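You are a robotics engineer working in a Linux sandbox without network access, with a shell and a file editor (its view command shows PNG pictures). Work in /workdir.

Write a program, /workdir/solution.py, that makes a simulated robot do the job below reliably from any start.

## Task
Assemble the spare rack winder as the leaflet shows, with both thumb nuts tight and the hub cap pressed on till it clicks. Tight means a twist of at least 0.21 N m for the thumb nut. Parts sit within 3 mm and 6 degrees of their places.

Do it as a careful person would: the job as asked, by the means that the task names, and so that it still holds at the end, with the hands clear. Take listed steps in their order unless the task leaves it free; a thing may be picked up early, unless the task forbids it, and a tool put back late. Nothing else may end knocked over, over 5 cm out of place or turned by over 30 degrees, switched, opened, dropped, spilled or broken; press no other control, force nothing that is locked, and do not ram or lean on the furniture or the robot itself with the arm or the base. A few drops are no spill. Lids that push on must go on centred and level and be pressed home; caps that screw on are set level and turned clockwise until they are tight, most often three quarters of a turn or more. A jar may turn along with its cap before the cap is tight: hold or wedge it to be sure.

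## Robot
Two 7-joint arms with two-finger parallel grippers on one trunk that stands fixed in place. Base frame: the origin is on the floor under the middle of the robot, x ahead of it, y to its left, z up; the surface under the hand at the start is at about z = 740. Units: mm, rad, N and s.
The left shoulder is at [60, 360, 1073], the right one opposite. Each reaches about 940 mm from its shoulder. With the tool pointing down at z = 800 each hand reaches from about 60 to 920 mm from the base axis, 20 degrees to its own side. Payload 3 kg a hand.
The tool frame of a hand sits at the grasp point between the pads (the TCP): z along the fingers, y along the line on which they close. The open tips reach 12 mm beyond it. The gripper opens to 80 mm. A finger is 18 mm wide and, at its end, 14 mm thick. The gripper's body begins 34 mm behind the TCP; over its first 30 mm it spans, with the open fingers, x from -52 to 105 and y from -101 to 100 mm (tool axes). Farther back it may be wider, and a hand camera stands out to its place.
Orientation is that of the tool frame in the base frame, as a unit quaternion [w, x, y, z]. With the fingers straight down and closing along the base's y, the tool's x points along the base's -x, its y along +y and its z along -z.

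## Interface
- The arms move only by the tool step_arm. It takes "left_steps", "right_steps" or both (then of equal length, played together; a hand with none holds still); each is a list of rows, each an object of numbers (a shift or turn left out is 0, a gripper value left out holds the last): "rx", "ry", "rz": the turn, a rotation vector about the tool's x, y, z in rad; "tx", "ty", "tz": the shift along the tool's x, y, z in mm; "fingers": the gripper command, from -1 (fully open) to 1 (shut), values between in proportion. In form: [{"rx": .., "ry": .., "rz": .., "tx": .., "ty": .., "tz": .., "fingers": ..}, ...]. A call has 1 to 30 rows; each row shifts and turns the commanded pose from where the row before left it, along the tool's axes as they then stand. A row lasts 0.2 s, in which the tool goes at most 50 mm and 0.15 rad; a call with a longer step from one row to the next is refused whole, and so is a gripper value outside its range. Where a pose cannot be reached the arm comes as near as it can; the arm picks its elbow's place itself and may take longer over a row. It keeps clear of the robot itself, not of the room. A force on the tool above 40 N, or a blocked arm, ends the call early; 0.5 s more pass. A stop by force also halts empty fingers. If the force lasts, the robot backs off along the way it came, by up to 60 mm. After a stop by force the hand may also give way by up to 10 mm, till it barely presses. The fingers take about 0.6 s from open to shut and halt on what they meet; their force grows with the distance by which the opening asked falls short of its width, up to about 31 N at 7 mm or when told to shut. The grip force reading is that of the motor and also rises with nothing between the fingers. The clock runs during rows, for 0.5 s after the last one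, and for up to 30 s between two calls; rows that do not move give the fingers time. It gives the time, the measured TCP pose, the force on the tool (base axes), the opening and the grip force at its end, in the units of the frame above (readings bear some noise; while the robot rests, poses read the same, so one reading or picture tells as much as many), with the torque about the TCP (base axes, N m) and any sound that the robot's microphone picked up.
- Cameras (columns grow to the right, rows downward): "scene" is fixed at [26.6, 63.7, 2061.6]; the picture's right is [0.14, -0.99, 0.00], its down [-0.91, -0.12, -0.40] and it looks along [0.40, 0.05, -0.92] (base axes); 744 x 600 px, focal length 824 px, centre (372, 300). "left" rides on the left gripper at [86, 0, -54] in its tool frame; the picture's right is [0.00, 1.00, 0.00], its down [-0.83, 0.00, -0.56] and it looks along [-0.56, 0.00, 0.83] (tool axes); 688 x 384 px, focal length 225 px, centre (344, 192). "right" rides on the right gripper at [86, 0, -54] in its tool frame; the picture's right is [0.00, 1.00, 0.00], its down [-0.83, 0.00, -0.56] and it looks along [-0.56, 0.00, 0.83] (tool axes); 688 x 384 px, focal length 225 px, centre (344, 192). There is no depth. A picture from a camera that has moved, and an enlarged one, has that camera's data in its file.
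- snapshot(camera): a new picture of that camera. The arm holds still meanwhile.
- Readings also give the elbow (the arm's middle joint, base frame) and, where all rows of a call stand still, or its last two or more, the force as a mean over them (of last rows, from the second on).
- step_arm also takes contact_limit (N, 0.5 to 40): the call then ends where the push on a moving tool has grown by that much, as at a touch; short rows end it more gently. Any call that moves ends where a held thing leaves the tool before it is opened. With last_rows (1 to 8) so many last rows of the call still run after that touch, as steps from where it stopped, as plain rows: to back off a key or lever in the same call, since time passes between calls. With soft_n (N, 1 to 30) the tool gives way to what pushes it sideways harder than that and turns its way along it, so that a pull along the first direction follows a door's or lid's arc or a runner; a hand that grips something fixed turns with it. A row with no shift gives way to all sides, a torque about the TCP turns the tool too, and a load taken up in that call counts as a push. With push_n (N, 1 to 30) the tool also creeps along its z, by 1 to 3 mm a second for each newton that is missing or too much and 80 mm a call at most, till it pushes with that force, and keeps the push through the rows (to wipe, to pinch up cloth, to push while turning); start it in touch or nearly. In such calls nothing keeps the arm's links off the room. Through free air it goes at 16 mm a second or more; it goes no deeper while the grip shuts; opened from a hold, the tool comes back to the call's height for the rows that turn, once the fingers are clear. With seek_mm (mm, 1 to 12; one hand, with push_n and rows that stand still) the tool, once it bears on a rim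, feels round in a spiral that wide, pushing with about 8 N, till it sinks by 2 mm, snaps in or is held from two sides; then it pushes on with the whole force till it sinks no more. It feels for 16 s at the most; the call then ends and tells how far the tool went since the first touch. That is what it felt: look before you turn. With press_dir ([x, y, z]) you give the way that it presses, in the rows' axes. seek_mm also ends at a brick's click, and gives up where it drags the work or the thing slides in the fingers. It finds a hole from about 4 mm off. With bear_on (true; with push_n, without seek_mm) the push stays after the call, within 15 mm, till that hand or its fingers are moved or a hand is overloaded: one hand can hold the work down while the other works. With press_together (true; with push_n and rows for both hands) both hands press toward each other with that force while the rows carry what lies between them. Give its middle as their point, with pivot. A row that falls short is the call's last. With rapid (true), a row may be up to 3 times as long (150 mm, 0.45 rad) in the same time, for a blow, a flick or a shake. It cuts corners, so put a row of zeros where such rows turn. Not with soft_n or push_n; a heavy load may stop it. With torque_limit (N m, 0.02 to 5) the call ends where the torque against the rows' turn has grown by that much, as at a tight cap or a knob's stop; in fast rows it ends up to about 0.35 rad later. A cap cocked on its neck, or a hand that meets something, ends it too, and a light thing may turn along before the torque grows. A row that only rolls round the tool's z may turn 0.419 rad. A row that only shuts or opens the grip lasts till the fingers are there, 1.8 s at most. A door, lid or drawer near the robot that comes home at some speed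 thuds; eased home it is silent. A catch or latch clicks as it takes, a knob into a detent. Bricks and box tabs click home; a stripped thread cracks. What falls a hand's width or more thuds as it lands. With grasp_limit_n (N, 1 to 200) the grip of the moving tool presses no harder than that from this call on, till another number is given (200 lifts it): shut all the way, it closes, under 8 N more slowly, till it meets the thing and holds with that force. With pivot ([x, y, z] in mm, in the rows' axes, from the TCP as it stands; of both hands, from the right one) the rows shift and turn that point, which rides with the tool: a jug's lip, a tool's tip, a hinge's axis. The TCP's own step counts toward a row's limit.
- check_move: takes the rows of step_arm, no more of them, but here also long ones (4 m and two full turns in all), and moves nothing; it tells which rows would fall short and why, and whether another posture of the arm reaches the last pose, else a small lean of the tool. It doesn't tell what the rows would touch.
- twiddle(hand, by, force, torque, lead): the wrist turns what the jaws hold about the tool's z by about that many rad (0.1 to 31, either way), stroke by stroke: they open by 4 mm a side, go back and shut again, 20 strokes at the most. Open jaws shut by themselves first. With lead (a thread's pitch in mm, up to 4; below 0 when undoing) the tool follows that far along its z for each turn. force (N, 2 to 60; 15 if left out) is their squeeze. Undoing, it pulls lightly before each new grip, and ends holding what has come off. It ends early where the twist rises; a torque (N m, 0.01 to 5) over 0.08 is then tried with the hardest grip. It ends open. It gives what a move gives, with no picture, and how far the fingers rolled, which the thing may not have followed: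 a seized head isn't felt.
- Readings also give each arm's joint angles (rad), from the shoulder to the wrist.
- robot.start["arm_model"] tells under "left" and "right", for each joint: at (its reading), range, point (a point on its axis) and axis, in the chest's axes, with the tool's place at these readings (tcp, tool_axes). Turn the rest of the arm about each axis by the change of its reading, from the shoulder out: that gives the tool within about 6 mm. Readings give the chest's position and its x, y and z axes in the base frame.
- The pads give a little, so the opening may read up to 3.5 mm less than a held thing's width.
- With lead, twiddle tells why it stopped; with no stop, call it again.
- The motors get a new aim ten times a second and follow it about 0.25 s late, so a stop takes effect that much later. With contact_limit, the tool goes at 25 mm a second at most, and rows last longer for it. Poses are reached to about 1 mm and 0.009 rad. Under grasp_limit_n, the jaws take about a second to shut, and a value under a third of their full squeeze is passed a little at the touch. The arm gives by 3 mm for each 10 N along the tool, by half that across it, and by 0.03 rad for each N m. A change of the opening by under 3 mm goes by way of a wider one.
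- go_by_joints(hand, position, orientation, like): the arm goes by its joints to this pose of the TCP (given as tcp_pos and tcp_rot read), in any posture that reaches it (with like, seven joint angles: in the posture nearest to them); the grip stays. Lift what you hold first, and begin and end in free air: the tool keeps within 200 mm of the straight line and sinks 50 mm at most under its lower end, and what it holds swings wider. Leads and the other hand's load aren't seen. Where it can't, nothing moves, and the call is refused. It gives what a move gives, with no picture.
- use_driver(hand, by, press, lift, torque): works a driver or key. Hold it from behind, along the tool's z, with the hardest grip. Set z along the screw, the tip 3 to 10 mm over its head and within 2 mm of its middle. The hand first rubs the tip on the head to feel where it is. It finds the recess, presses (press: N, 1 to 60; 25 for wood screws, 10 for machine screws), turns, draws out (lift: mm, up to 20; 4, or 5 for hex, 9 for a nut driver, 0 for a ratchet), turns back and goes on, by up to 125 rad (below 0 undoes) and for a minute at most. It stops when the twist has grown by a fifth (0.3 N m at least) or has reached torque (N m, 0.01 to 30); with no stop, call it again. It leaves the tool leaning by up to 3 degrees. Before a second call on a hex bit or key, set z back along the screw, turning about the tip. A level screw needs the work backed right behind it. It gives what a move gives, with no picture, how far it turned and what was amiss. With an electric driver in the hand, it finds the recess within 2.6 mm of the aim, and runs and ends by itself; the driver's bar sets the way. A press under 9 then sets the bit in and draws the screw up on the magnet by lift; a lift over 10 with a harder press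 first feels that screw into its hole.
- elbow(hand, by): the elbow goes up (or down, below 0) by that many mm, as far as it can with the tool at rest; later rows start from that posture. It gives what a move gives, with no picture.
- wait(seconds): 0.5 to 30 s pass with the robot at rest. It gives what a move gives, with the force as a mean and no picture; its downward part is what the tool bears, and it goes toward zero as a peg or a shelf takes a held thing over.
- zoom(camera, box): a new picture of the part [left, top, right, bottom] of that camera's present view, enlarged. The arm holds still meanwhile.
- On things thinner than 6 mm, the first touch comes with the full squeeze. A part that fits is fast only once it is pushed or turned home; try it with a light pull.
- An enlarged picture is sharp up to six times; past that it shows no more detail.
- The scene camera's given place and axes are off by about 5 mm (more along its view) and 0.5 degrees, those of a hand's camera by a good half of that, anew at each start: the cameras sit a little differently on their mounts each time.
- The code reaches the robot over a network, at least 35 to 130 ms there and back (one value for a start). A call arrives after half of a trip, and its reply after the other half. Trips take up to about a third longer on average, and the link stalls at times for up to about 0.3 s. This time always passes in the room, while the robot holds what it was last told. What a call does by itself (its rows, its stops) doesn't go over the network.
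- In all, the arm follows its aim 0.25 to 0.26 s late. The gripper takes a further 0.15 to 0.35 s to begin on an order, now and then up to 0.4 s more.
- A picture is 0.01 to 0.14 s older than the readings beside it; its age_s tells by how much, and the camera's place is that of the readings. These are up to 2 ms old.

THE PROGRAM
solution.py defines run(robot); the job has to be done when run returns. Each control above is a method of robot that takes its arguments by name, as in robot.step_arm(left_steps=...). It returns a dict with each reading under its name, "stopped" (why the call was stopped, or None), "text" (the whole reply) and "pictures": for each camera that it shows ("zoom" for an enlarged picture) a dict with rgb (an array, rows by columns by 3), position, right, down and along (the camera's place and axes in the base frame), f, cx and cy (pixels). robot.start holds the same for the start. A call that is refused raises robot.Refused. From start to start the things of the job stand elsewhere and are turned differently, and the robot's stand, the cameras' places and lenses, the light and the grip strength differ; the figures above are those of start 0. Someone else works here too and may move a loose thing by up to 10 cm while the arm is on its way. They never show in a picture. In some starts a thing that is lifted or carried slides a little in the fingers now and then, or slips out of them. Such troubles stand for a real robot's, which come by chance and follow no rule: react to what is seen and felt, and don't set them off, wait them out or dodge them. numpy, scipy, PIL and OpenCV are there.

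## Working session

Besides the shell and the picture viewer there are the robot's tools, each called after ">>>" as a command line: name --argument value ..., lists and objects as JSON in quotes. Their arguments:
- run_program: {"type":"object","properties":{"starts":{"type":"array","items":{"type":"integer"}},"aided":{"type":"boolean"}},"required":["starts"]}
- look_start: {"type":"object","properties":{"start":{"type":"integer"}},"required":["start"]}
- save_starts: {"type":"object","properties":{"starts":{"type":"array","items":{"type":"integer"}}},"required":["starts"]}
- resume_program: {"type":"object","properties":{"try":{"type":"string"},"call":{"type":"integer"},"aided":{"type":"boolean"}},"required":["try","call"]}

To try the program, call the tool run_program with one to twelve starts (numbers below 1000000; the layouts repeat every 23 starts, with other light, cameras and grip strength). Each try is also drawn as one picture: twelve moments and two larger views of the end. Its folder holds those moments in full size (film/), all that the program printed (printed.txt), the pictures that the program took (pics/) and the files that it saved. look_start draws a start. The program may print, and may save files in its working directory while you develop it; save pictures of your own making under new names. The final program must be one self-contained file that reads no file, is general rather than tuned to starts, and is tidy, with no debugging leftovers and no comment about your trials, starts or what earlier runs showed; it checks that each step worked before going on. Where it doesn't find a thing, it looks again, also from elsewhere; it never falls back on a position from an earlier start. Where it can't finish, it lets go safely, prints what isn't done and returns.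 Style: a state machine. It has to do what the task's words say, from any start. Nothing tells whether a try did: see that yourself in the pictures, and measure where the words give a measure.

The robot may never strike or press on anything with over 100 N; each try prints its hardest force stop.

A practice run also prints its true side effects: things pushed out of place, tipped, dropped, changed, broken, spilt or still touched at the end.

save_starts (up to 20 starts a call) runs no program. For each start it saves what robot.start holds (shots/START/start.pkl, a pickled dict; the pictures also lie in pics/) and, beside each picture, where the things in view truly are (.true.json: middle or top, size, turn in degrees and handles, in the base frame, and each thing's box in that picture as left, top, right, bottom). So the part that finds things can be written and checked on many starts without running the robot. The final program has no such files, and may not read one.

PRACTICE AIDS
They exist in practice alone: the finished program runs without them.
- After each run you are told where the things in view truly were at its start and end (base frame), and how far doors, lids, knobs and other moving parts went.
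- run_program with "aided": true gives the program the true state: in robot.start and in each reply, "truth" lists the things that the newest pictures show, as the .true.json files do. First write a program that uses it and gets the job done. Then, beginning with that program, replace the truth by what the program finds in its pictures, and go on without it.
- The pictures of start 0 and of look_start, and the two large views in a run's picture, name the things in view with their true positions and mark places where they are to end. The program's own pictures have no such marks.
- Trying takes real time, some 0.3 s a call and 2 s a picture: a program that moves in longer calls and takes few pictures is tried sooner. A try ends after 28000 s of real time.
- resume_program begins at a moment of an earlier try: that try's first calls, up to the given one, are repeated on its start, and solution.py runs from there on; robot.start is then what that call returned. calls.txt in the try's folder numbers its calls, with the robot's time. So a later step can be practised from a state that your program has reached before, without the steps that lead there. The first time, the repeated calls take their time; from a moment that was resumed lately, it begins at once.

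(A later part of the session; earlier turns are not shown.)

>>> run_program --starts '[0,1,3,5,8,9,10,11,14,16,17,20]' --aided true

```text
start 0: the program ran to its end; ended at 1844 s after 873 calls; force stops 0; side effects: none; picture: runs/023_start0/film.png
truly, at the start (base frame, mm): wire drum middle [583.0, 420.0, 756.0], turned -90.0 degrees; wire drum middle [462.0, 91.0, 747.0], turned -70.0 degrees; large gear middle [438.0, 378.0, 749.0], turned 172.0 degrees; ratchet wheel middle [485.0, 225.0, 753.0], turned -115.0 degrees; small gear middle [667.0, 339.0, 759.0], turned 50.0 degrees; pawl middle [710.0, 68.0, 750.0], turned -88.0 degrees; spacer sleeve middle [500.0, -20.0, 764.0], turned 40.0 degrees; spacer sleeve middle [489.0, -82.0, 764.0], turned -28.0 degrees; cover plate middle [713.0, -190.0, 761.0], turned -90.0 degrees; crank handle middle [590.0, -113.0, 758.0], turned -101.0 degrees; thumb nut middle [773.0, 84.0, 747.0], turned 169.0 degrees; thumb nut middle [440.0, -170.0, 747.0], turned -66.0 degrees; hub cap middle [707.0, -63.0, 757.0], turned 68.0 degrees; beige parts board middle [643.0, -190.0, 755.0], turned -90.0 degrees; green parts board middle [643.0, 330.0, 744.0], turned -90.0 degrees; winder wall plate middle [618.0, 70.0, 792.0], turned -90.0 degrees
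truly, at the end (base frame, mm): wire drum middle [619.0, 91.0, 755.0], turned -91.0 degrees; wire drum middle [619.0, 91.0, 769.0], turned -86.0 degrees; large gear middle [619.0, 91.0, 785.0], turned 145.0 degrees; ratchet wheel middle [619.0, 46.0, 761.0], turned -134.0 degrees; small gear middle [619.0, 46.0, 784.0], turned 28.0 degrees; pawl middle [592.0, 31.0, 758.0], turned -109.0 degrees; spacer sleeve middle [619.0, 143.0, 772.0], turned 43.0 degrees; spacer sleeve middle [619.0, -1.0, 772.0], turned -21.0 degrees; cover plate middle [619.0, 71.0, 799.0], turned -90.0 degrees; crank handle middle [590.0, -113.0, 758.0], turned -101.0 degrees; thumb nut middle [619.0, 143.0, 811.0], turned 151.0 degrees; thumb nut middle [589.0, -22.0, 755.0], turned -34.0 degrees; hub cap middle [707.0, -63.0, 757.0], turned 68.0 degrees; red t-shirt middle [690.0, 574.0, 776.0]; yellow t-shirt middle [706.0, -434.0, 776.0]; white wash tub middle [698.0, 578.0, 762.0], turned 90.0 degrees
The spacer sleeve on the right stud does not show.
The thumb nut does not show under the hand.
The thumb nut is not where it seemed to be.
make_room: there is no way to take the thumb nut
make_room: there is no way to take the thumb nut
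make_room: there is no way to take the thumb nut
make_room: there is no way to take the thumb nut
make_room: there is no way to take the thumb nut
make_room: there is no way to take the thumb nut
make_room: there is no way to take the thumb nut
make_room: there is no way to take the thumb nut
make_room: there is no way to take the thumb nut
make_room: there is no way to take the thumb nut
make_room: there is no way to take the thumb nut
make_room: there is no way to take the thumb nut
end: left 5 states 245 calls 873 real 3697 cpu 575

start 1: the program ran to its end; ended at 2838 s after 1392 calls; force stops 0; side effects: none; picture: runs/023_start1/film.png
truly, at the start (base frame, mm): wire drum middle [426.0, 211.0, 747.0], turned 41.0 degrees; wire drum middle [743.0, 90.0, 747.0], turned -104.0 degrees; large gear middle [865.0, 330.0, 749.0], turned -20.0 degrees; ratchet wheel middle [494.0, 33.0, 753.0], turned 166.0 degrees; small gear middle [577.0, 207.0, 759.0], turned -5.0 degrees; pawl middle [391.0, 385.0, 750.0], turned 36.0 degrees; spacer sleeve middle [380.0, -226.0, 764.0], turned -119.0 degrees; spacer sleeve middle [835.0, -303.0, 764.0], turned -142.0 degrees; cover plate middle [713.0, -240.0, 761.0], turned -90.0 degrees; crank handle middle [756.0, -120.0, 755.0], turned 148.0 degrees; thumb nut middle [444.0, -241.0, 747.0], turned -98.0 degrees; thumb nut middle [516.0, 89.0, 747.0], turned 17.0 degrees; hub cap middle [579.0, -344.0, 757.0], turned 46.0 degrees; beige parts board middle [643.0, -240.0, 755.0], turned -90.0 degrees; green parts board middle [632.0, 274.0, 744.0], turned -91.0 degrees; winder wall plate middle [618.0, 20.0, 792.0], turned -90.0 degrees
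truly, at the end (base frame, mm): wire drum middle [606.0, 32.0, 755.0], turned -27.0 degrees; wire drum middle [607.0, 32.0, 769.0], turned 168.0 degrees; large gear middle [607.0, 32.0, 785.0], turned -42.0 degrees; ratchet wheel middle [601.0, -12.0, 761.0], turned 156.0 degrees; small gear middle [601.0, -12.0, 784.0], turned -30.0 degrees; pawl middle [573.0, -24.0, 758.0], turned -116.0 degrees; spacer sleeve middle [613.0, 83.0, 772.0], turned -65.0 degrees; spacer sleeve middle [595.0, -60.0, 772.0], turned -101.0 degrees; cover plate middle [603.0, 12.0, 799.0], turned -97.0 degrees; crank handle middle [623.0, -46.0, 837.0], turned -57.0 degrees; thumb nut middle [595.0, -59.0, 811.0], turned -110.0 degrees; thumb nut middle [613.0, 84.0, 811.0], turned -15.0 degrees; hub cap middle [601.0, -13.0, 842.0], turned 103.0 degrees; red t-shirt middle [690.0, 524.0, 776.0]; yellow t-shirt middle [703.0, -506.0, 776.0]; blue wash tub middle [695.0, -515.0, 762.0], turned 89.0 degrees
The wire drum does not show under the hand.
The wire drum is not where it seemed to be.
The cover plate is pushed to where it can be gripped.
The cover plate is pushed to where it can be gripped.
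The cover plate is pushed to where it can be gripped.
The cover plate is pushed to where it can be gripped.
The cover plate is pushed to where it can be gripped.
The cover plate is pushed to where it can be gripped.
The cover plate is not where it seemed to be.
The cover plate is pushed to where it can be gripped.
The cover plate does not show under the hand.
The crank handle on the shaft does not show.
The crank handle on the shaft does not show.
end: left 0 states 299 calls 1392 real 5744 cpu 790

start 3: the program ran to its end; ended at 1596 s after 650 calls; force stops 0; side effects: none; picture: runs/023_start3/film.png
truly, at the start (base frame, mm): wire drum middle [686.0, 320.0, 756.0], turned -143.0 degrees; wire drum middle [557.0, 305.0, 756.0], turned 87.0 degrees; large gear middle [687.0, 431.0, 758.0], turned -159.0 degrees; ratchet wheel middle [519.0, 478.0, 753.0], turned 88.0 degrees; small gear middle [489.0, 351.0, 750.0], turned 50.0 degrees; pawl middle [755.0, 353.0, 759.0], turned -36.0 degrees; spacer sleeve middle [662.0, -125.0, 773.0], turned -124.0 degrees; spacer sleeve middle [732.0, 47.0, 764.0], turned 17.0 degrees; cover plate middle [713.0, -140.0, 761.0], turned -90.0 degrees; crank handle middle [537.0, 105.0, 753.0], turned -119.0 degrees; thumb nut middle [721.0, 137.0, 747.0], turned -61.0 degrees; thumb nut middle [535.0, -18.0, 756.0], turned 58.0 degrees; hub cap middle [425.0, -177.0, 748.0], turned -103.0 degrees; green parts board middle [650.0, 373.0, 744.0], turned -89.0 degrees; beige parts board middle [643.0, -140.0, 755.0], turned -90.0 degrees; winder wall plate middle [618.0, 120.0, 792.0], turned -90.0 degrees
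truly, at the end (base frame, mm): wire drum middle [612.0, 140.0, 755.0], turned -153.0 degrees; wire drum middle [612.0, 140.0, 769.0], turned 115.0 degrees; large gear middle [707.0, 124.0, 749.0], turned 45.0 degrees; ratchet wheel middle [614.0, 95.0, 761.0], turned 64.0 degrees; small gear middle [489.0, 351.0, 750.0], turned 50.0 degrees; pawl middle [588.0, 79.0, 758.0], turned -105.0 degrees; spacer sleeve middle [662.0, -125.0, 773.0], turned -124.0 degrees; spacer sleeve middle [732.0, 47.0, 764.0], turned 17.0 degrees; cover plate middle [713.0, -140.0, 761.0], turned -90.0 degrees; crank handle middle [432.0, -18.0, 766.0], turned -155.0 degrees; thumb nut middle [750.0, 108.0, 747.0], turned -50.0 degrees; thumb nut middle [535.0, -18.0, 756.0], turned 58.0 degrees; hub cap middle [425.0, -177.0, 748.0], turned -103.0 degrees; red t-shirt middle [690.0, 624.0, 776.0]; green parts board middle [650.0, 373.0, 744.0], turned -89.0 degrees; yellow t-shirt middle [706.0, -384.0, 776.0]
The crank handle is moved to a free spot first.
The large gear does not show under the hand.
The fingers did not close on the large gear.
The large gear does not show under the hand.
The large gear does not show under the hand.
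The fingers did not close on the large gear.
The large gear does not show under the hand.
The large gear does not show under the hand.
The fingers did not close on the large gear.
The large gear is pushed to where it can be gripped.
The fingers did not close on the large gear.
The large gear does not show under the hand.
The fingers did not close on the large gear.
The large gear does not show under the hand.
The fingers did not close on the large gear.
The large gear is pushed to where it can be gripped.
The fingers did not close on the large gear.
The large gear does not show under the hand.
The large gear does not show under the hand.
The fingers did not close on the large gear.
The fingers did not close on the large gear.
The large gear is pushed to where it can be gripped.
The large gear does not show under the hand.
The fingers did not close on the large gear.
The large gear does not show under the hand.
The large gear is not where it seemed to be.
end: left 12 states 159 calls 650 real 3487 cpu 671

start 5: the program ran to its end; ended at 978 s after 437 calls; force stops 0; side effects: none; picture: runs/023_start5/film.png
truly, at the start (base frame, mm): wire drum middle [463.0, 236.0, 747.0], turned -39.0 degrees; wire drum middle [478.0, 355.0, 747.0], turned -41.0 degrees; large gear middle [774.0, 383.0, 755.0], turned 149.0 degrees; ratchet wheel middle [466.0, 483.0, 753.0], turned 137.0 degrees; small gear middle [632.0, 260.0, 759.0], turned 58.0 degrees; pawl middle [746.0, 213.0, 759.0], turned 77.0 degrees; spacer sleeve middle [523.0, -291.0, 764.0], turned 134.0 degrees; spacer sleeve middle [648.0, -129.0, 773.0], turned 36.0 degrees; cover plate middle [713.0, -190.0, 761.0], turned -90.0 degrees; crank handle middle [541.0, 90.0,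 750.0], turned 113.0 degrees; thumb nut middle [650.0, -221.0, 756.0], turned -171.0 degrees; thumb nut middle [508.0, -12.0, 747.0], turned 165.0 degrees; hub cap middle [466.0, -129.0, 748.0], turned 73.0 degrees; green parts board middle [643.0, 330.0, 744.0], turned -90.0 degrees; beige parts board middle [643.0, -190.0, 755.0], turned -90.0 degrees; red t-shirt middle [690.0, 574.0, 776.0]
truly, at the end (base frame, mm): wire drum middle [618.0, 90.0, 769.0], turned -68.0 degrees; wire drum middle [618.0, 90.0, 755.0], turned -10.0 degrees; large gear middle [618.0, 90.0, 785.0], turned 114.0 degrees; ratchet wheel middle [619.0, 45.0, 761.0], turned 91.0 degrees; small gear middle [618.0, 19.0, 758.0], turned 19.0 degrees; pawl middle [591.0, 30.0, 758.0], turned -107.0 degrees; spacer sleeve middle [523.0, -291.0, 764.0], turned 134.0 degrees; spacer sleeve middle [648.0, -129.0, 773.0], turned 36.0 degrees; cover plate middle [713.0, -190.0, 761.0], turned -90.0 degrees; crank handle middle [541.0, 90.0, 750.0], turned 113.0 degrees; thumb nut middle [650.0, -221.0, 756.0], turned -171.0 degrees; thumb nut middle [508.0, -12.0, 747.0], turned 165.0 degrees; hub cap middle [466.0, -129.0, 748.0], turned 73.0 degrees; red t-shirt middle [690.0, 574.0, 776.0]; yellow t-shirt middle [706.0, -434.0, 776.0]; white wash tub middle [698.0, 578.0, 762.0], turned 90.0 degrees
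The small gear on the shaft does not show.
The small gear is not where it seemed to be.
The small gear is pushed to where it can be gripped.
The small gear is not where it seemed to be.
end: left 11 states 97 calls 437 real 2203 cpu 336

start 8: the program ran to its end; ended at 1675 s after 897 calls; force stops 0; side effects: none; picture: runs/023_start8/film.png
truly, at the start (base frame, mm): wire drum middle [536.0, 196.0, 756.0], turned -10.0 degrees; wire drum middle [749.0, 189.0, 756.0], turned 12.0 degrees; large gear middle [734.0, 349.0, 758.0], turned 7.0 degrees; ratchet wheel middle [475.0, 94.0, 753.0], turned -144.0 degrees; small gear middle [739.0, -20.0, 750.0], turned -92.0 degrees; pawl middle [551.0, 293.0, 759.0], turned 108.0 degrees; spacer sleeve middle [517.0, -16.0, 764.0], turned 146.0 degrees; spacer sleeve middle [743.0, -61.0, 764.0], turned -169.0 degrees; cover plate middle [713.0, -240.0, 761.0], turned -90.0 degrees; crank handle middle [585.0, -332.0, 758.0], turned -165.0 degrees; thumb nut middle [601.0, -140.0, 756.0], turned 37.0 degrees; thumb nut middle [499.0, 34.0, 747.0], turned 175.0 degrees; hub cap middle [452.0, -164.0, 748.0], turned 30.0 degrees; green parts board middle [643.0, 280.0, 744.0], turned -90.0 degrees; beige parts board middle [643.0, -240.0, 755.0], turned -90.0 degrees; winder wall plate middle [618.0, 20.0, 792.0], turned -90.0 degrees
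truly, at the end (base frame, mm): wire drum middle [619.0, 38.0, 755.0], turned -16.0 degrees; wire drum middle [619.0, 38.0, 769.0], turned -48.0 degrees; large gear middle [619.0, 38.0, 785.0], turned -84.0 degrees; ratchet wheel middle [619.0, -6.0, 761.0], turned -163.0 degrees; small gear middle [619.0, -7.0, 784.0], turned -92.0 degrees; pawl middle [591.0, -21.0, 758.0], turned -108.0 degrees; spacer sleeve middle [619.0, 90.0, 772.0], turned -174.0 degrees; spacer sleeve middle [618.0, -54.0, 772.0], turned -164.0 degrees; cover plate middle [618.0, 18.0, 799.0], turned -91.0 degrees; crank handle middle [644.0, -38.0, 837.0], turned -50.0 degrees; thumb nut middle [618.0, -54.0, 811.0], turned 26.0 degrees; thumb nut middle [619.0, 90.0, 811.0], turned 146.0 degrees; hub cap middle [618.0, -7.0, 842.0], turned 36.0 degrees; red t-shirt middle [690.0, 524.0, 776.0]; yellow t-shirt middle [706.0, -484.0, 776.0]; white wash tub middle [698.0, 528.0, 762.0], turned 90.0 degrees
The crank handle on the shaft does not show.
end: left 0 states 217 calls 897 real 3585 cpu 434

start 9: the program ran to its end; ended at 2584 s after 1294 calls; force stops 0; side effects: none; picture: runs/023_start9/film.png
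truly, at the start (base frame, mm): wire drum middle [513.0, 139.0, 747.0], turned -51.0 degrees; wire drum middle [648.0, 297.0, 756.0], turned 61.0 degrees; large gear middle [793.0, 308.0, 758.0], turned -90.0 degrees; ratchet wheel middle [829.0, 29.0, 753.0], turned -175.0 degrees; small gear middle [628.0, -6.0, 750.0], turned -123.0 degrees; pawl middle [792.0, 190.0, 759.0], turned 159.0 degrees; spacer sleeve middle [664.0, -168.0, 773.0], turned 99.0 degrees; spacer sleeve middle [606.0, -291.0, 764.0], turned -69.0 degrees; cover plate middle [813.0, -290.0, 761.0], turned -90.0 degrees; crank handle middle [612.0, -199.0, 754.0], turned 1.0 degrees; thumb nut middle [755.0, -179.0, 756.0], turned -14.0 degrees; thumb nut middle [613.0, -129.0, 747.0], turned -8.0 degrees; hub cap middle [698.0, -212.0, 757.0], turned -85.0 degrees; green parts board middle [743.0, 230.0, 744.0], turned -90.0 degrees; winder wall plate middle [718.0, -30.0, 792.0], turned -90.0 degrees; beige parts board middle [743.0, -290.0, 755.0], turned -90.0 degrees
truly, at the end (base frame, mm): wire drum middle [715.0, -10.0, 769.0], turned -70.0 degrees; wire drum middle [716.0, -11.0, 755.0], turned 31.0 degrees; large gear middle [715.0, -10.0, 785.0], turned 179.0 degrees; ratchet wheel middle [717.0, -55.0, 761.0], turned -162.0 degrees; small gear middle [716.0, -55.0, 784.0], turned -12.0 degrees; pawl middle [690.0, -71.0, 758.0], turned -106.0 degrees; spacer sleeve middle [714.0, 42.0, 772.0], turned 99.0 degrees; spacer sleeve middle [717.0, -102.0, 772.0], turned -43.0 degrees; cover plate middle [716.0, -29.0, 799.0], turned -89.0 degrees; crank handle middle [612.0, -200.0, 754.0], turned 1.0 degrees; thumb nut middle [426.0, -137.0, 753.0], turned -136.0 degrees;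 thumb nut middle [714.0, 42.0, 811.0], turned -22.0 degrees; hub cap middle [698.0, -212.0, 757.0], turned -85.0 degrees
The ratchet wheel does not show under the hand.
The ratchet wheel is not where it seemed to be.
The pawl on the pin does not show.
survey: the right arm fell short
carry: the thumb nut is no longer in the fingers
The fingers did not close on the thumb nut.
The thumb nut on the right stud does not show.
The thumb nut is pushed to where it can be gripped.
The thumb nut is pushed to where it can be gripped.
The thumb nut is not where it seemed to be.
The fingers did not close on the thumb nut.
The thumb nut is pushed to where it can be gripped.
The thumb nut is pushed to where it can be gripped.
The thumb nut is pushed to where it can be gripped.
The thumb nut is pushed to where it can be gripped.
The thumb nut is pushed to where it can be gripped.
end: left 5 states 276 calls 1294 real 4942 cpu 735

start 10: the program ran to its end; ended at 2267 s after 1109 calls; force stops 0; side effects: none; picture: runs/023_start10/film.png
truly, at the start (base frame, mm): wire drum middle [668.0, 216.0, 756.0], turned 113.0 degrees; wire drum middle [536.0, 201.0, 747.0], turned -135.0 degrees; large gear middle [599.0, 314.0, 749.0], turned -36.0 degrees; ratchet wheel middle [580.0, 55.0, 753.0], turned 150.0 degrees; small gear middle [617.0, 114.0, 750.0], turned 40.0 degrees; pawl middle [805.0, -24.0, 750.0], turned 165.0 degrees; spacer sleeve middle [590.0, -210.0, 764.0], turned 62.0 degrees; spacer sleeve middle [588.0, -368.0, 764.0], turned -151.0 degrees; cover plate middle [813.0, -240.0, 761.0], turned -90.0 degrees; crank handle middle [736.0, -235.0, 758.0], turned 177.0 degrees; thumb nut middle [593.0, -129.0, 747.0], turned 78.0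 degrees; thumb nut middle [876.0, -277.0, 747.0], turned -117.0 degrees; hub cap middle [641.0, 20.0, 748.0], turned -44.0 degrees; beige parts board middle [743.0, -240.0, 755.0], turned -90.0 degrees; winder wall plate middle [718.0, 20.0, 792.0], turned -90.0 degrees; green parts board middle [743.0, 280.0, 744.0], turned -90.0 degrees
truly, at the end (base frame, mm): wire drum middle [719.0, 41.0, 755.0], turned 97.0 degrees; wire drum middle [719.0, 41.0, 769.0], turned -19.0 degrees; large gear middle [718.0, 41.0, 785.0], turned -88.0 degrees; ratchet wheel middle [719.0, -4.0, 761.0], turned 136.0 degrees; small gear middle [718.0, -4.0, 784.0], turned 33.0 degrees; pawl middle [692.0, -19.0, 758.0], turned -106.0 degrees; spacer sleeve middle [718.0, 94.0, 772.0], turned 153.0 degrees; spacer sleeve middle [718.0, -50.0, 772.0], turned -129.0 degrees; cover plate middle [719.0, 21.0, 799.0], turned -90.0 degrees; crank handle middle [672.0, -8.0, 784.0], turned 145.0 degrees; thumb nut middle [719.0, 93.0, 811.0], turned 77.0 degrees; thumb nut middle [719.0, -51.0, 811.0], turned -123.0 degrees; hub cap middle [595.0, 45.0, 748.0], turned -41.0 degrees
The pawl on the pin does not show.
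The wire drum on the axle does not show.
The spacer sleeve on the left stud does not show.
The spacer sleeve on the left stud does not show.
The crank handle on the shaft does not show.
The crank handle is pushed to where it can be gripped.
The crank handle is not where it seemed to be.
end: left 4 states 220 calls 1109 real 5766 cpu 1424

start 11: the program ran to its end; ended at 1872 s after 928 calls; force stops 0; side effects: none; picture: runs/023_start11/film.png
truly, at the start (base frame, mm): wire drum middle [582.0, 408.0, 756.0], turned 165.0 degrees; wire drum middle [511.0, 132.0, 747.0], turned -33.0 degrees; large gear middle [690.0, 454.0, 758.0], turned -90.0 degrees; ratchet wheel middle [779.0, 388.0, 753.0], turned -123.0 degrees; small gear middle [586.0, 285.0, 759.0], turned 63.0 degrees; pawl middle [384.0, 380.0, 750.0], turned 9.0 degrees; spacer sleeve middle [747.0, 45.0, 764.0], turned -73.0 degrees; spacer sleeve middle [762.0, -165.0, 764.0], turned 61.0 degrees; cover plate middle [713.0, -140.0, 761.0], turned -90.0 degrees; crank handle middle [582.0, -250.0, 758.0], turned -157.0 degrees; thumb nut middle [714.0, 143.0, 747.0], turned 165.0 degrees; thumb nut middle [524.0, -155.0, 751.0], turned -151.0 degrees; hub cap middle [478.0, -61.0, 748.0], turned -6.0 degrees; beige parts board middle [643.0, -140.0, 755.0], turned -90.0 degrees; green parts board middle [640.0, 376.0, 744.0], turned -90.0 degrees; winder wall plate middle [618.0, 120.0, 792.0], turned -90.0 degrees
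truly, at the end (base frame, mm): wire drum middle [612.0, 144.0, 755.0], turned 132.0 degrees; wire drum middle [612.0, 144.0, 769.0], turned 26.0 degrees; large gear middle [611.0, 144.0, 785.0], turned -138.0 degrees; ratchet wheel middle [612.0, 99.0, 761.0], turned -159.0 degrees; small gear middle [612.0, 99.0, 784.0], turned 33.0 degrees; pawl middle [586.0, 83.0, 758.0], turned -110.0 degrees; spacer sleeve middle [611.0, 196.0, 772.0], turned -118.0 degrees; spacer sleeve middle [612.0, 52.0, 772.0], turned 87.0 degrees; cover plate middle [611.0, 124.0, 799.0], turned -90.0 degrees; crank handle middle [470.0, -50.0, 750.0], turned -123.0 degrees; thumb nut middle [611.0, 195.0, 811.0], turned 133.0 degrees; thumb nut middle [612.0, 51.0, 811.0], turned -149.0 degrees; hub cap middle [478.0, -61.0, 748.0], turned -6.0 degrees; green parts board middle [640.0, 376.0, 744.0], turned -90.0 degrees; red t-shirt middle [690.0, 624.0, 776.0]; yellow t-shirt middle [706.0, -384.0, 776.0]
The thumb nut on the left stud does not show.
The crank handle is not where it seemed to be.
make_room: there is no way to take the crank handle
The crank handle is not where it seemed to be.
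end: left 4 states 200 calls 928 real 4987 cpu 1105

start 14: the program ran to its end; ended at 1796 s after 987 calls; force stops 0; side effects: none; picture: runs/023_start14/film.png
truly, at the start (base frame, mm): wire drum middle [545.0, 274.0, 747.0], turned 25.0 degrees; wire drum middle [563.0, 382.0, 747.0], turned -96.0 degrees; large gear middle [848.0, 374.0, 758.0], turned 101.0 degrees; ratchet wheel middle [686.0, 343.0, 762.0], turned -173.0 degrees; small gear middle [575.0, 144.0, 750.0], turned -144.0 degrees; pawl middle [835.0, 73.0, 750.0], turned 167.0 degrees; spacer sleeve middle [665.0, -162.0, 773.0], turned -40.0 degrees; spacer sleeve middle [675.0, -200.0, 773.0], turned 26.0 degrees; cover plate middle [813.0, -190.0, 761.0], turned -90.0 degrees; crank handle middle [608.0, 53.0, 750.0], turned -58.0 degrees; thumb nut middle [726.0, -236.0, 756.0], turned -26.0 degrees; thumb nut middle [582.0, -79.0, 747.0], turned -100.0 degrees; hub cap middle [822.0, -12.0, 748.0], turned -171.0 degrees; beige parts board middle [743.0, -190.0, 755.0], turned -90.0 degrees; winder wall plate middle [718.0, 70.0, 792.0], turned -90.0 degrees; green parts board middle [743.0, 330.0, 744.0], turned -90.0 degrees
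truly, at the end (base frame, mm): wire drum middle [716.0, 92.0, 755.0], turned 7.0 degrees; wire drum middle [716.0, 92.0, 769.0], turned 52.0 degrees; large gear middle [716.0, 92.0, 785.0], turned 78.0 degrees; ratchet wheel middle [715.0, 47.0, 761.0], turned -149.0 degrees; small gear middle [715.0, 47.0, 784.0], turned -148.0 degrees; pawl middle [688.0, 32.0, 758.0], turned -106.0 degrees; spacer sleeve middle [715.0, 144.0, 772.0], turned -18.0 degrees; spacer sleeve middle [715.0, 0.0, 772.0], turned 41.0 degrees; cover plate middle [715.0, 71.0, 799.0], turned -90.0 degrees; crank handle middle [740.0, 15.0, 837.0], turned -52.0 degrees; thumb nut middle [715.0, 0.0, 811.0], turned -21.0 degrees; thumb nut middle [716.0, 144.0, 811.0], turned -97.0 degrees; hub cap middle [715.0, 47.0, 842.0], turned -152.0 degrees
The ratchet wheel on the shaft does not show.
The wire drum is moved to a free spot first.
The hub cap is moved to a free spot first.
check: the left arm fell short
adjust: there is no way to take hold of the pawl on the pin
adjust: there is no way to take hold of the pawl on the pin
adjust: there is no way to take hold of the pawl on the pin
adjust: there is no way to take hold of the pawl on the pin
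adjust: there is no way to take hold of the pawl on the pin
adjust: there is no way to take hold of the pawl on the pin
end: left 0 states 254 calls 987 real 3795 cpu 419

start 16: the program ran to its end; ended at 1602 s after 709 calls; force stops 0; side effects: none; picture: runs/023_start16/film.png
truly, at the start (base frame, mm): wire drum middle [619.0, 360.0, 756.0], turned 59.0 degrees; wire drum middle [521.0, 280.0, 753.0], turned -112.0 degrees; large gear middle [776.0, 329.0, 755.0], turned 150.0 degrees; ratchet wheel middle [750.0, 9.0, 753.0], turned -11.0 degrees; small gear middle [687.0, 343.0, 759.0], turned 142.0 degrees; pawl middle [769.0, 205.0, 750.0], turned 103.0 degrees; spacer sleeve middle [482.0, -215.0, 764.0], turned -39.0 degrees; spacer sleeve middle [703.0, -54.0, 764.0], turned -145.0 degrees; cover plate middle [713.0, -240.0, 761.0], turned -90.0 degrees; crank handle middle [700.0, 148.0, 754.0], turned 159.0 degrees; thumb nut middle [504.0, -34.0, 747.0], turned -164.0 degrees; thumb nut middle [460.0, -130.0, 747.0], turned 105.0 degrees; hub cap middle [535.0, -281.0, 757.0], turned -138.0 degrees; green parts board middle [643.0, 280.0, 744.0], turned -90.0 degrees; beige parts board middle [643.0, -240.0, 755.0], turned -90.0 degrees; winder wall plate middle [618.0, 20.0, 792.0], turned -90.0 degrees
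truly, at the end (base frame, mm): wire drum middle [618.0, 40.0, 755.0], turned -43.0 degrees; wire drum middle [618.0, 40.0, 769.0], turned -149.0 degrees; large gear middle [618.0, 41.0, 785.0], turned 122.0 degrees; ratchet wheel middle [618.0, -5.0, 761.0], turned -14.0 degrees; small gear middle [618.0, -4.0, 784.0], turned 71.0 degrees; pawl middle [591.0, -19.0, 758.0], turned -106.0 degrees; spacer sleeve middle [618.0, -51.0, 772.0], turned -20.0 degrees; spacer sleeve middle [617.0, 92.0, 772.0], turned -135.0 degrees; cover plate middle [692.0, -21.0, 744.0], turned -91.0 degrees; crank handle middle [700.0, 148.0, 754.0], turned 159.0 degrees; thumb nut middle [504.0, -34.0, 747.0], turned -164.0 degrees; thumb nut middle [460.0, -130.0, 747.0], turned 105.0 degrees; hub cap middle [535.0, -281.0, 757.0], turned -138.0 degrees; red t-shirt middle [690.0, 524.0, 776.0]; yellow t-shirt middle [706.0, -484.0, 776.0]; blue wash tub middle [698.0, -488.0, 762.0], turned 90.0 degrees
The pawl on the pin does not show.
The pawl is pushed to where it can be gripped.
The cover plate on the sleeves does not show.
The cover plate is pushed to where it can be gripped.
The cover plate is pushed to where it can be gripped.
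The cover plate is pushed to where it can be gripped.
The cover plate is pushed to where it can be gripped.
The cover plate is not where it seemed to be.
The cover plate is pushed to where it can be gripped.
make_room: there is no way to take the cover plate
make_room: there is no way to take the cover plate
make_room: there is no way to take the cover plate
make_room: there is no way to take the cover plate
make_room: there is no way to take the cover plate
make_room: there is no way to take the cover plate
make_room: there is no way to take the cover plate
make_room: there is no way to take the cover plate
make_room: there is no way to take the cover plate
make_room: there is no way to take the cover plate
make_room: there is no way to take the cover plate
make_room: there is no way to take the cover plate
end: left 7 states 212 calls 709 real 3212 cpu 527

start 17: the program ran to its end; ended at 1243 s after 568 calls; force stops 0; side effects: none; picture: runs/023_start17/film.png
truly, at the start (base frame, mm): wire drum middle [635.0, 340.0, 756.0], turned -148.0 degrees; wire drum middle [586.0, 133.0, 747.0], turned 58.0 degrees; large gear middle [656.0, 245.0, 758.0], turned 94.0 degrees; ratchet wheel middle [599.0, 55.0, 753.0], turned -24.0 degrees; small gear middle [769.0, 217.0, 759.0], turned 41.0 degrees; pawl middle [535.0, 288.0, 750.0], turned 148.0 degrees; spacer sleeve middle [660.0, -126.0, 773.0], turned -109.0 degrees; spacer sleeve middle [455.0, -219.0, 764.0], turned 133.0 degrees; cover plate middle [813.0, -240.0, 761.0], turned -90.0 degrees; crank handle middle [807.0, 77.0, 750.0], turned -85.0 degrees; thumb nut middle [570.0, -344.0, 747.0], turned -110.0 degrees; thumb nut middle [905.0, -292.0, 747.0], turned -163.0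 degrees; hub cap middle [577.0, -60.0, 748.0], turned 135.0 degrees; beige parts board middle [743.0, -240.0, 755.0], turned -90.0 degrees; green parts board middle [743.0, 280.0, 744.0], turned -90.0 degrees; winder wall plate middle [718.0, 20.0, 792.0], turned -90.0 degrees
truly, at the end (base frame, mm): wire drum middle [718.0, 40.0, 755.0], turned -163.0 degrees; wire drum middle [718.0, 40.0, 769.0], turned 61.0 degrees; large gear middle [718.0, 40.0, 785.0], turned 87.0 degrees; ratchet wheel middle [718.0, -5.0, 761.0], turned -28.0 degrees; small gear middle [746.0, 100.0, 758.0], turned 169.0 degrees; pawl middle [691.0, -20.0, 758.0], turned -108.0 degrees; spacer sleeve middle [660.0, -126.0, 773.0], turned -109.0 degrees; spacer sleeve middle [455.0, -219.0, 764.0], turned 133.0 degrees; cover plate middle [813.0, -240.0, 761.0], turned -90.0 degrees; crank handle middle [807.0, 77.0, 750.0], turned -85.0 degrees; thumb nut middle [570.0, -344.0, 747.0], turned -110.0 degrees; thumb nut middle [905.0, -292.0, 747.0], turned -163.0 degrees; hub cap middle [577.0, -60.0, 748.0], turned 135.0 degrees
The fingers did not close on the ratchet wheel.
The small gear is not where it seemed to be.
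The small gear is not where it seemed to be.
end: left 11 states 126 calls 568 real 2577 cpu 385

start 20: the program ran to its end; ended at 2723 s after 1385 calls; force stops 0; side effects: none; picture: runs/023_start20/film.png
truly, at the start (base frame, mm): wire drum middle [536.0, 154.0, 756.0], turned 14.0 degrees; wire drum middle [640.0, 138.0, 756.0], turned 105.0 degrees; large gear middle [445.0, 250.0, 749.0], turned 144.0 degrees; ratchet wheel middle [818.0, 231.0, 753.0], turned -47.0 degrees; small gear middle [746.0, 133.0, 759.0], turned -9.0 degrees; pawl middle [700.0, 282.0, 759.0], turned -138.0 degrees; spacer sleeve middle [414.0, -192.0, 764.0], turned -115.0 degrees; spacer sleeve middle [466.0, -210.0, 764.0], turned -143.0 degrees; cover plate middle [713.0, -290.0, 761.0], turned -90.0 degrees; crank handle middle [504.0, 12.0, 749.0], turned 131.0 degrees; thumb nut middle [792.0, -331.0, 747.0], turned -30.0 degrees; thumb nut middle [523.0, -387.0, 749.0], turned -54.0 degrees; hub cap middle [573.0, -315.0, 757.0], turned 106.0 degrees; green parts board middle [643.0, 230.0, 744.0], turned -90.0 degrees; beige parts board middle [643.0, -290.0, 755.0], turned -90.0 degrees; red t-shirt middle [690.0, 474.0, 776.0]
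truly, at the end (base frame, mm): wire drum middle [618.0, -8.0, 769.0], turned -23.0 degrees; wire drum middle [619.0, -7.0, 755.0], turned 90.0 degrees; large gear middle [619.0, -8.0, 785.0], turned 131.0 degrees; ratchet wheel middle [620.0, -52.0, 761.0], turned -85.0 degrees; small gear middle [619.0, -53.0, 784.0], turned -32.0 degrees; pawl middle [594.0, -68.0, 758.0], turned -109.0 degrees; spacer sleeve middle [617.0, 44.0, 772.0], turned -79.0 degrees; spacer sleeve middle [620.0, -99.0, 772.0], turned -134.0 degrees; cover plate middle [619.0, -27.0, 799.0], turned -89.0 degrees; crank handle middle [646.0, -83.0, 837.0], turned -49.0 degrees; thumb nut middle [618.0, 44.0, 811.0], turned -140.0 degrees; thumb nut middle [621.0, -100.0, 811.0], turned -51.0 degrees; hub cap middle [606.0, -124.0, 756.0], turned 128.0 degrees; red t-shirt middle [690.0, 474.0, 776.0]; yellow t-shirt middle [706.0, -534.0, 776.0]; blue wash tub middle [698.0, -538.0, 762.0], turned 90.0 degrees
The spacer sleeve on the right stud does not show.
The thumb nut on the left stud does not show.
The crank handle did not go on.
The crank handle on the shaft does not show.
The crank handle is pushed to where it can be gripped.
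The crank handle is not where it seemed to be.
make_room: there is no way to take the hub cap
make_room: there is no way to take the hub cap
make_room: there is no way to take the hub cap
make_room: there is no way to take the hub cap
make_room: there is no way to take the hub cap
make_room: there is no way to take the hub cap
make_room: there is no way to take the hub cap
make_room: there is no way to take the hub cap
make_room: there is no way to take the hub cap
make_room: there is no way to take the hub cap
make_room: there is no way to take the hub cap
make_room: there is no way to take the hub cap
make_room: there is no way to take the hub cap
make_room: there is no way to take the hub cap
make_room: there is no way to take the hub cap
make_room: there is no way to take the hub cap
end: left 3 states 333 calls 1385 real 5516 cpu 808
```

```bash
cd /workdir; for r in runs/023_*; do echo "== $r"; grep -h -E "TESTDROP|held thing left.*row [2-9]|row [1-9][0-9]+ .*held thing" $r/log.txt | cut -c1-120; done; cat cs.py hv.py
```

```text
== runs/023_start0
    TESTDROP wire drum row 19 at [-73.   -4.3 124.5]
    TESTDROP spacer sleeve row 12 at [ 73.4  -2.2 113.7]
    TESTDROP spacer sleeve row 14 at [  79.  -114.4  121.8]
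    TESTDROP thumb nut row 8 at [-59.8  31.9 100.1]
    TESTDROP thumb nut row 6 at [ 191.  -128.7   98.7]
    TESTDROP thumb nut row 10 at [112.1 -60.  100.6]
    TESTDROP thumb nut row 6 at [ 84.7 -20.6  99.2]
== runs/023_start1
    TESTDROP wire drum row 5 at [-57.4  93.9  87.4]
    TESTDROP wire drum row 19 at [-20.   -0.1 107.5]
    TESTDROP large gear row 16 at [-20.   -1.2 127.7]
    TESTDROP cover plate row 11 at [ 31.9  12.1 123.1]
    TESTDROP thumb nut row 6 at [218.2 -94.7 100.1]
    TESTDROP crank handle row 30 at [ 59.7  -0.5 144. ]
    TESTDROP crank handle row 12 at [ 19.3 -52.6 134.8]
    TESTDROP crank handle row 15 at [ 56.2 -46.8 150.8]
    TESTDROP hub cap row 12 at [ 97.2   4.1 127.5]
    TESTDROP hub cap row 15 at [  32.5 -171.1   29. ]
== runs/023_start10
    TESTDROP pawl row 26 at [ 40.5 -27.7  78.9]
    TESTDROP wire drum row 12 at [-18.5  -0.8 125.7]
    TESTDROP spacer sleeve row 14 at [-72.2  -1.9 115.1]
    TESTDROP spacer sleeve row 23 at [-70.  -19.4 118.6]
    TESTDROP spacer sleeve row 16 at [-78.7 -71.4 117.9]
    TESTDROP cover plate row 7 at [160.9  57.3 123.4]
    TESTDROP crank handle row 31 at [ 31.7 -38.8 158.2]
== runs/023_start11
    TESTDROP ratchet wheel row 9 at [-137.4   87.6  134.3]
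    TESTDROP thumb nut row 8 at [-74.2   0.4  99. ]
    TESTDROP crank handle row 20 at [ 87.6 -39.4 153.9]
    TESTDROP crank handle row 18 at [ 69.4 -36.8 157.7]
    TESTDROP crank handle row 26 at [ 69.9   2.6 168.6]
== runs/023_start14
    TESTDROP ratchet wheel row 12 at [ 25.9  -0.1 132.4]
    TESTDROP pawl row 5 at [ 40.3 -26.8  85.9]
    stop: stopped in row 13 (left hand): the held thing left the tool; the commanded pose is now the measured one [661. 
  >> carry: the left arm was stopped: stopped in row 13 (left hand): the held thing left the tool; the commanded pose is
    TESTDROP wire drum row 14 at [-43.3 -12.8 124.9]
    TESTDROP large gear row 7 at [-195.9   81.5  129.4]
== runs/023_start16
    TESTDROP pawl row 46 at [ 40.8 -25.7 130.8]
    TESTDROP pawl row 27 at [   0.  -186.8   47.9]
    TESTDROP wire drum row 10 at [-141.2  -49.    98.8]
    TESTDROP wire drum row 8 at [-21.1   0.4  97.6]
    TESTDROP cover plate row 12 at [ -1.9  -0.4 124.4]
== runs/023_start17
    TESTDROP ratchet wheel row 6 at [-19.7 -90.7 132.5]
    TESTDROP pawl row 19 at [-135.  -132.2   88.8]
    TESTDROP large gear row 5 at [-190.   -52.   126.1]
    TESTDROP small gear row 8 at [-47.5  18.9 128.9]
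== runs/023_start20
    TESTDROP wire drum row 7 at [-78.1 -26.1  99.1]
    TESTDROP spacer sleeve row 9 at [ 143.9 -107.1  114.7]
    TESTDROP spacer sleeve row 8 at [ 68.7  -0.8 113.1]
    TESTDROP spacer sleeve row 6 at [ 85.6 -18.2 115.4]
    TESTDROP thumb nut row 11 at [ 64.1  62.8 119.5]
    TESTDROP thumb nut row 9 at [-74.3  -1.1 119.9]
    TESTDROP thumb nut row 8 at [180.7 -38.8  98.7]
    TESTDROP crank handle row 31 at [ 56.1  17.1 190.5]
    TESTDROP crank handle row 6 at [ 55.8  22.2 165.9]
    TESTDROP hub cap row 10 at [ 64.  -11.5 124.6]
== runs/023_start3
    TESTDROP wire drum row 8 at [-51.8 -10.3 127.8]
    TESTDROP wire drum row 6 at [-57.7 -14.8 125.1]
    TESTDROP large gear row 30 at [-59.2   8.7 128.9]
== runs/023_start5
    TESTDROP wire drum row 13 at [-20.   -1.5  86.6]
    TESTDROP small gear row 11 at [ 25.9   0.5 130.2]
== runs/023_start8
    TESTDROP pawl row 20 at [-132.7  -59.1  112.2]
    stop: stopped in row 26 (right hand): the held thing left the tool; the commanded pose is now the measured one [586.
  >> carry: the right arm was stopped: stopped in row 26 (right hand): the held thing left the tool; the commanded pose 
    TESTDROP spacer sleeve row 5 at [  9.3 -77.2 114.7]
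    stop: stopped in row 14 (right hand): the held thing left the tool; the commanded pose is now the measured one [ 627
  >> carry: the right arm was stopped: stopped in row 14 (right hand): the held thing left the tool; the commanded pose 
    TESTDROP crank handle row 29 at [ 74.2  17.5 166.9]
== runs/023_start9
    TESTDROP pawl row 49 at [ 39.8 -25.9  57.5]
    TESTDROP pawl row 16 at [  23.2 -226.1  103.5]
    TESTDROP large gear row 23 at [-149.9   31.7  127.6]
    TESTDROP small gear row 7 at [ -1.9 -45.2 127.9]
    TESTDROP thumb nut row 6 at [ 39.1 -71.3 100. ]
    TESTDROP thumb nut row 6 at [71.1 -0.3 97.6]
    TESTDROP thumb nut row 21 at [ 88.9  18.3 105.3]
    TESTDROP thumb nut row 23 at [ -23.  -192.8  106.4]
    TESTDROP thumb nut row 14 at [ -14.1 -197.2   86. ]
"""load the vision cases of a dev run"""
from dev import *
import os,re
_src=open('/workdir/z_dev.py').read()
_keep=dict(print=print)
exec(_src[:_src.index('def case(')].replace('def print(*a)','def _p(*a)').replace('class D:','class DD:'))
np.set_printoptions(precision=2,suppress=True,linewidth=200)
def fill(v,run):
    v.file=picfile(run,v.n); v.rgb=np.array(Image.open(v.file).convert('RGB')); assert tuple(v.size)==v.rgb.shape[1::-1]; return v
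_PM={}
def picfile(run,n):
    run=run if run.startswith('runs') else 'runs/'+run
    if run not in _PM:
        c=[int(l.split()[0]) for l in open(run+'/calls.txt') if l.split()[-1] in('snapshot','zoom')]
        f=sorted(glob.glob(run+'/pics/*.png'),key=lambda f:int(os.path.basename(f).split('_')[0]))
        _PM[run]=dict(zip(c[::-1],f[::-1]))
    return _PM[run][n]
def cases(run,name=None,ns=None):
    run=run if run.startswith('runs') else 'runs/'+run
    for n,k,b in pickle.load(open(run+'/cases.pkl','rb')):
        if (name is None or k in name) and (ns is None or n in ns):
            d=loads(b); d['n']=n; d['name']=k
            for v in d['views']: fill(v,run)
            yield d
def ck(run,n):
    run=run if run.startswith('runs') else 'runs/'+run
    return loads(open(glob.glob('%s/ck%03d_*.bin'%(run,n))[0],'rb').read())
"""python hv.py run kind n1 n2 ... : draws the cases"""
from cs import *
def tile(v,items,size=(460,380)):
    im=draw(v,items); s=min(size[0]/im.shape[1],size[1]/im.shape[0]); im=cv2.resize(im,None,fx=s,fy=s,interpolation=cv2.INTER_AREA)
    out=np.zeros((size[1],size[0],3),np.uint8); out[:im.shape[0],:im.shape[1]]=im[:size[1],:size[0]]; cv2.putText(out,'p%d'%v.n,(5,18),0,0.6,(255,255,0),2); return out
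def sheet(ims,cols=3,f='v/a.png'):
    ims=ims+[ims[0]*0]*(-len(ims)%cols); cv2.imwrite(f,np.vstack([np.hstack(ims[i:i+cols]) for i in range(0,len(ims),cols)])[...,::-1])
if __name__=='__main__':
    ims=[]; seen=set()
    for d in list(cases(sys.argv[1],sys.argv[2].split(','),[int(a) for a in sys.argv[3:]]))[::-1]:
        r=d['result']; it=[(PLATE,r[0])] if d['name']=='plate' else [t.body for t in r] if d['name']=='survey' else [(r.kind.shape,r.where)]
        for v in d['views'][::-1]:
            if v.n not in seen: seen.add(v.n); ims.append(tile(v,it))
    sheet(ims[::-1],4 if len(ims)>6 else 3)
```

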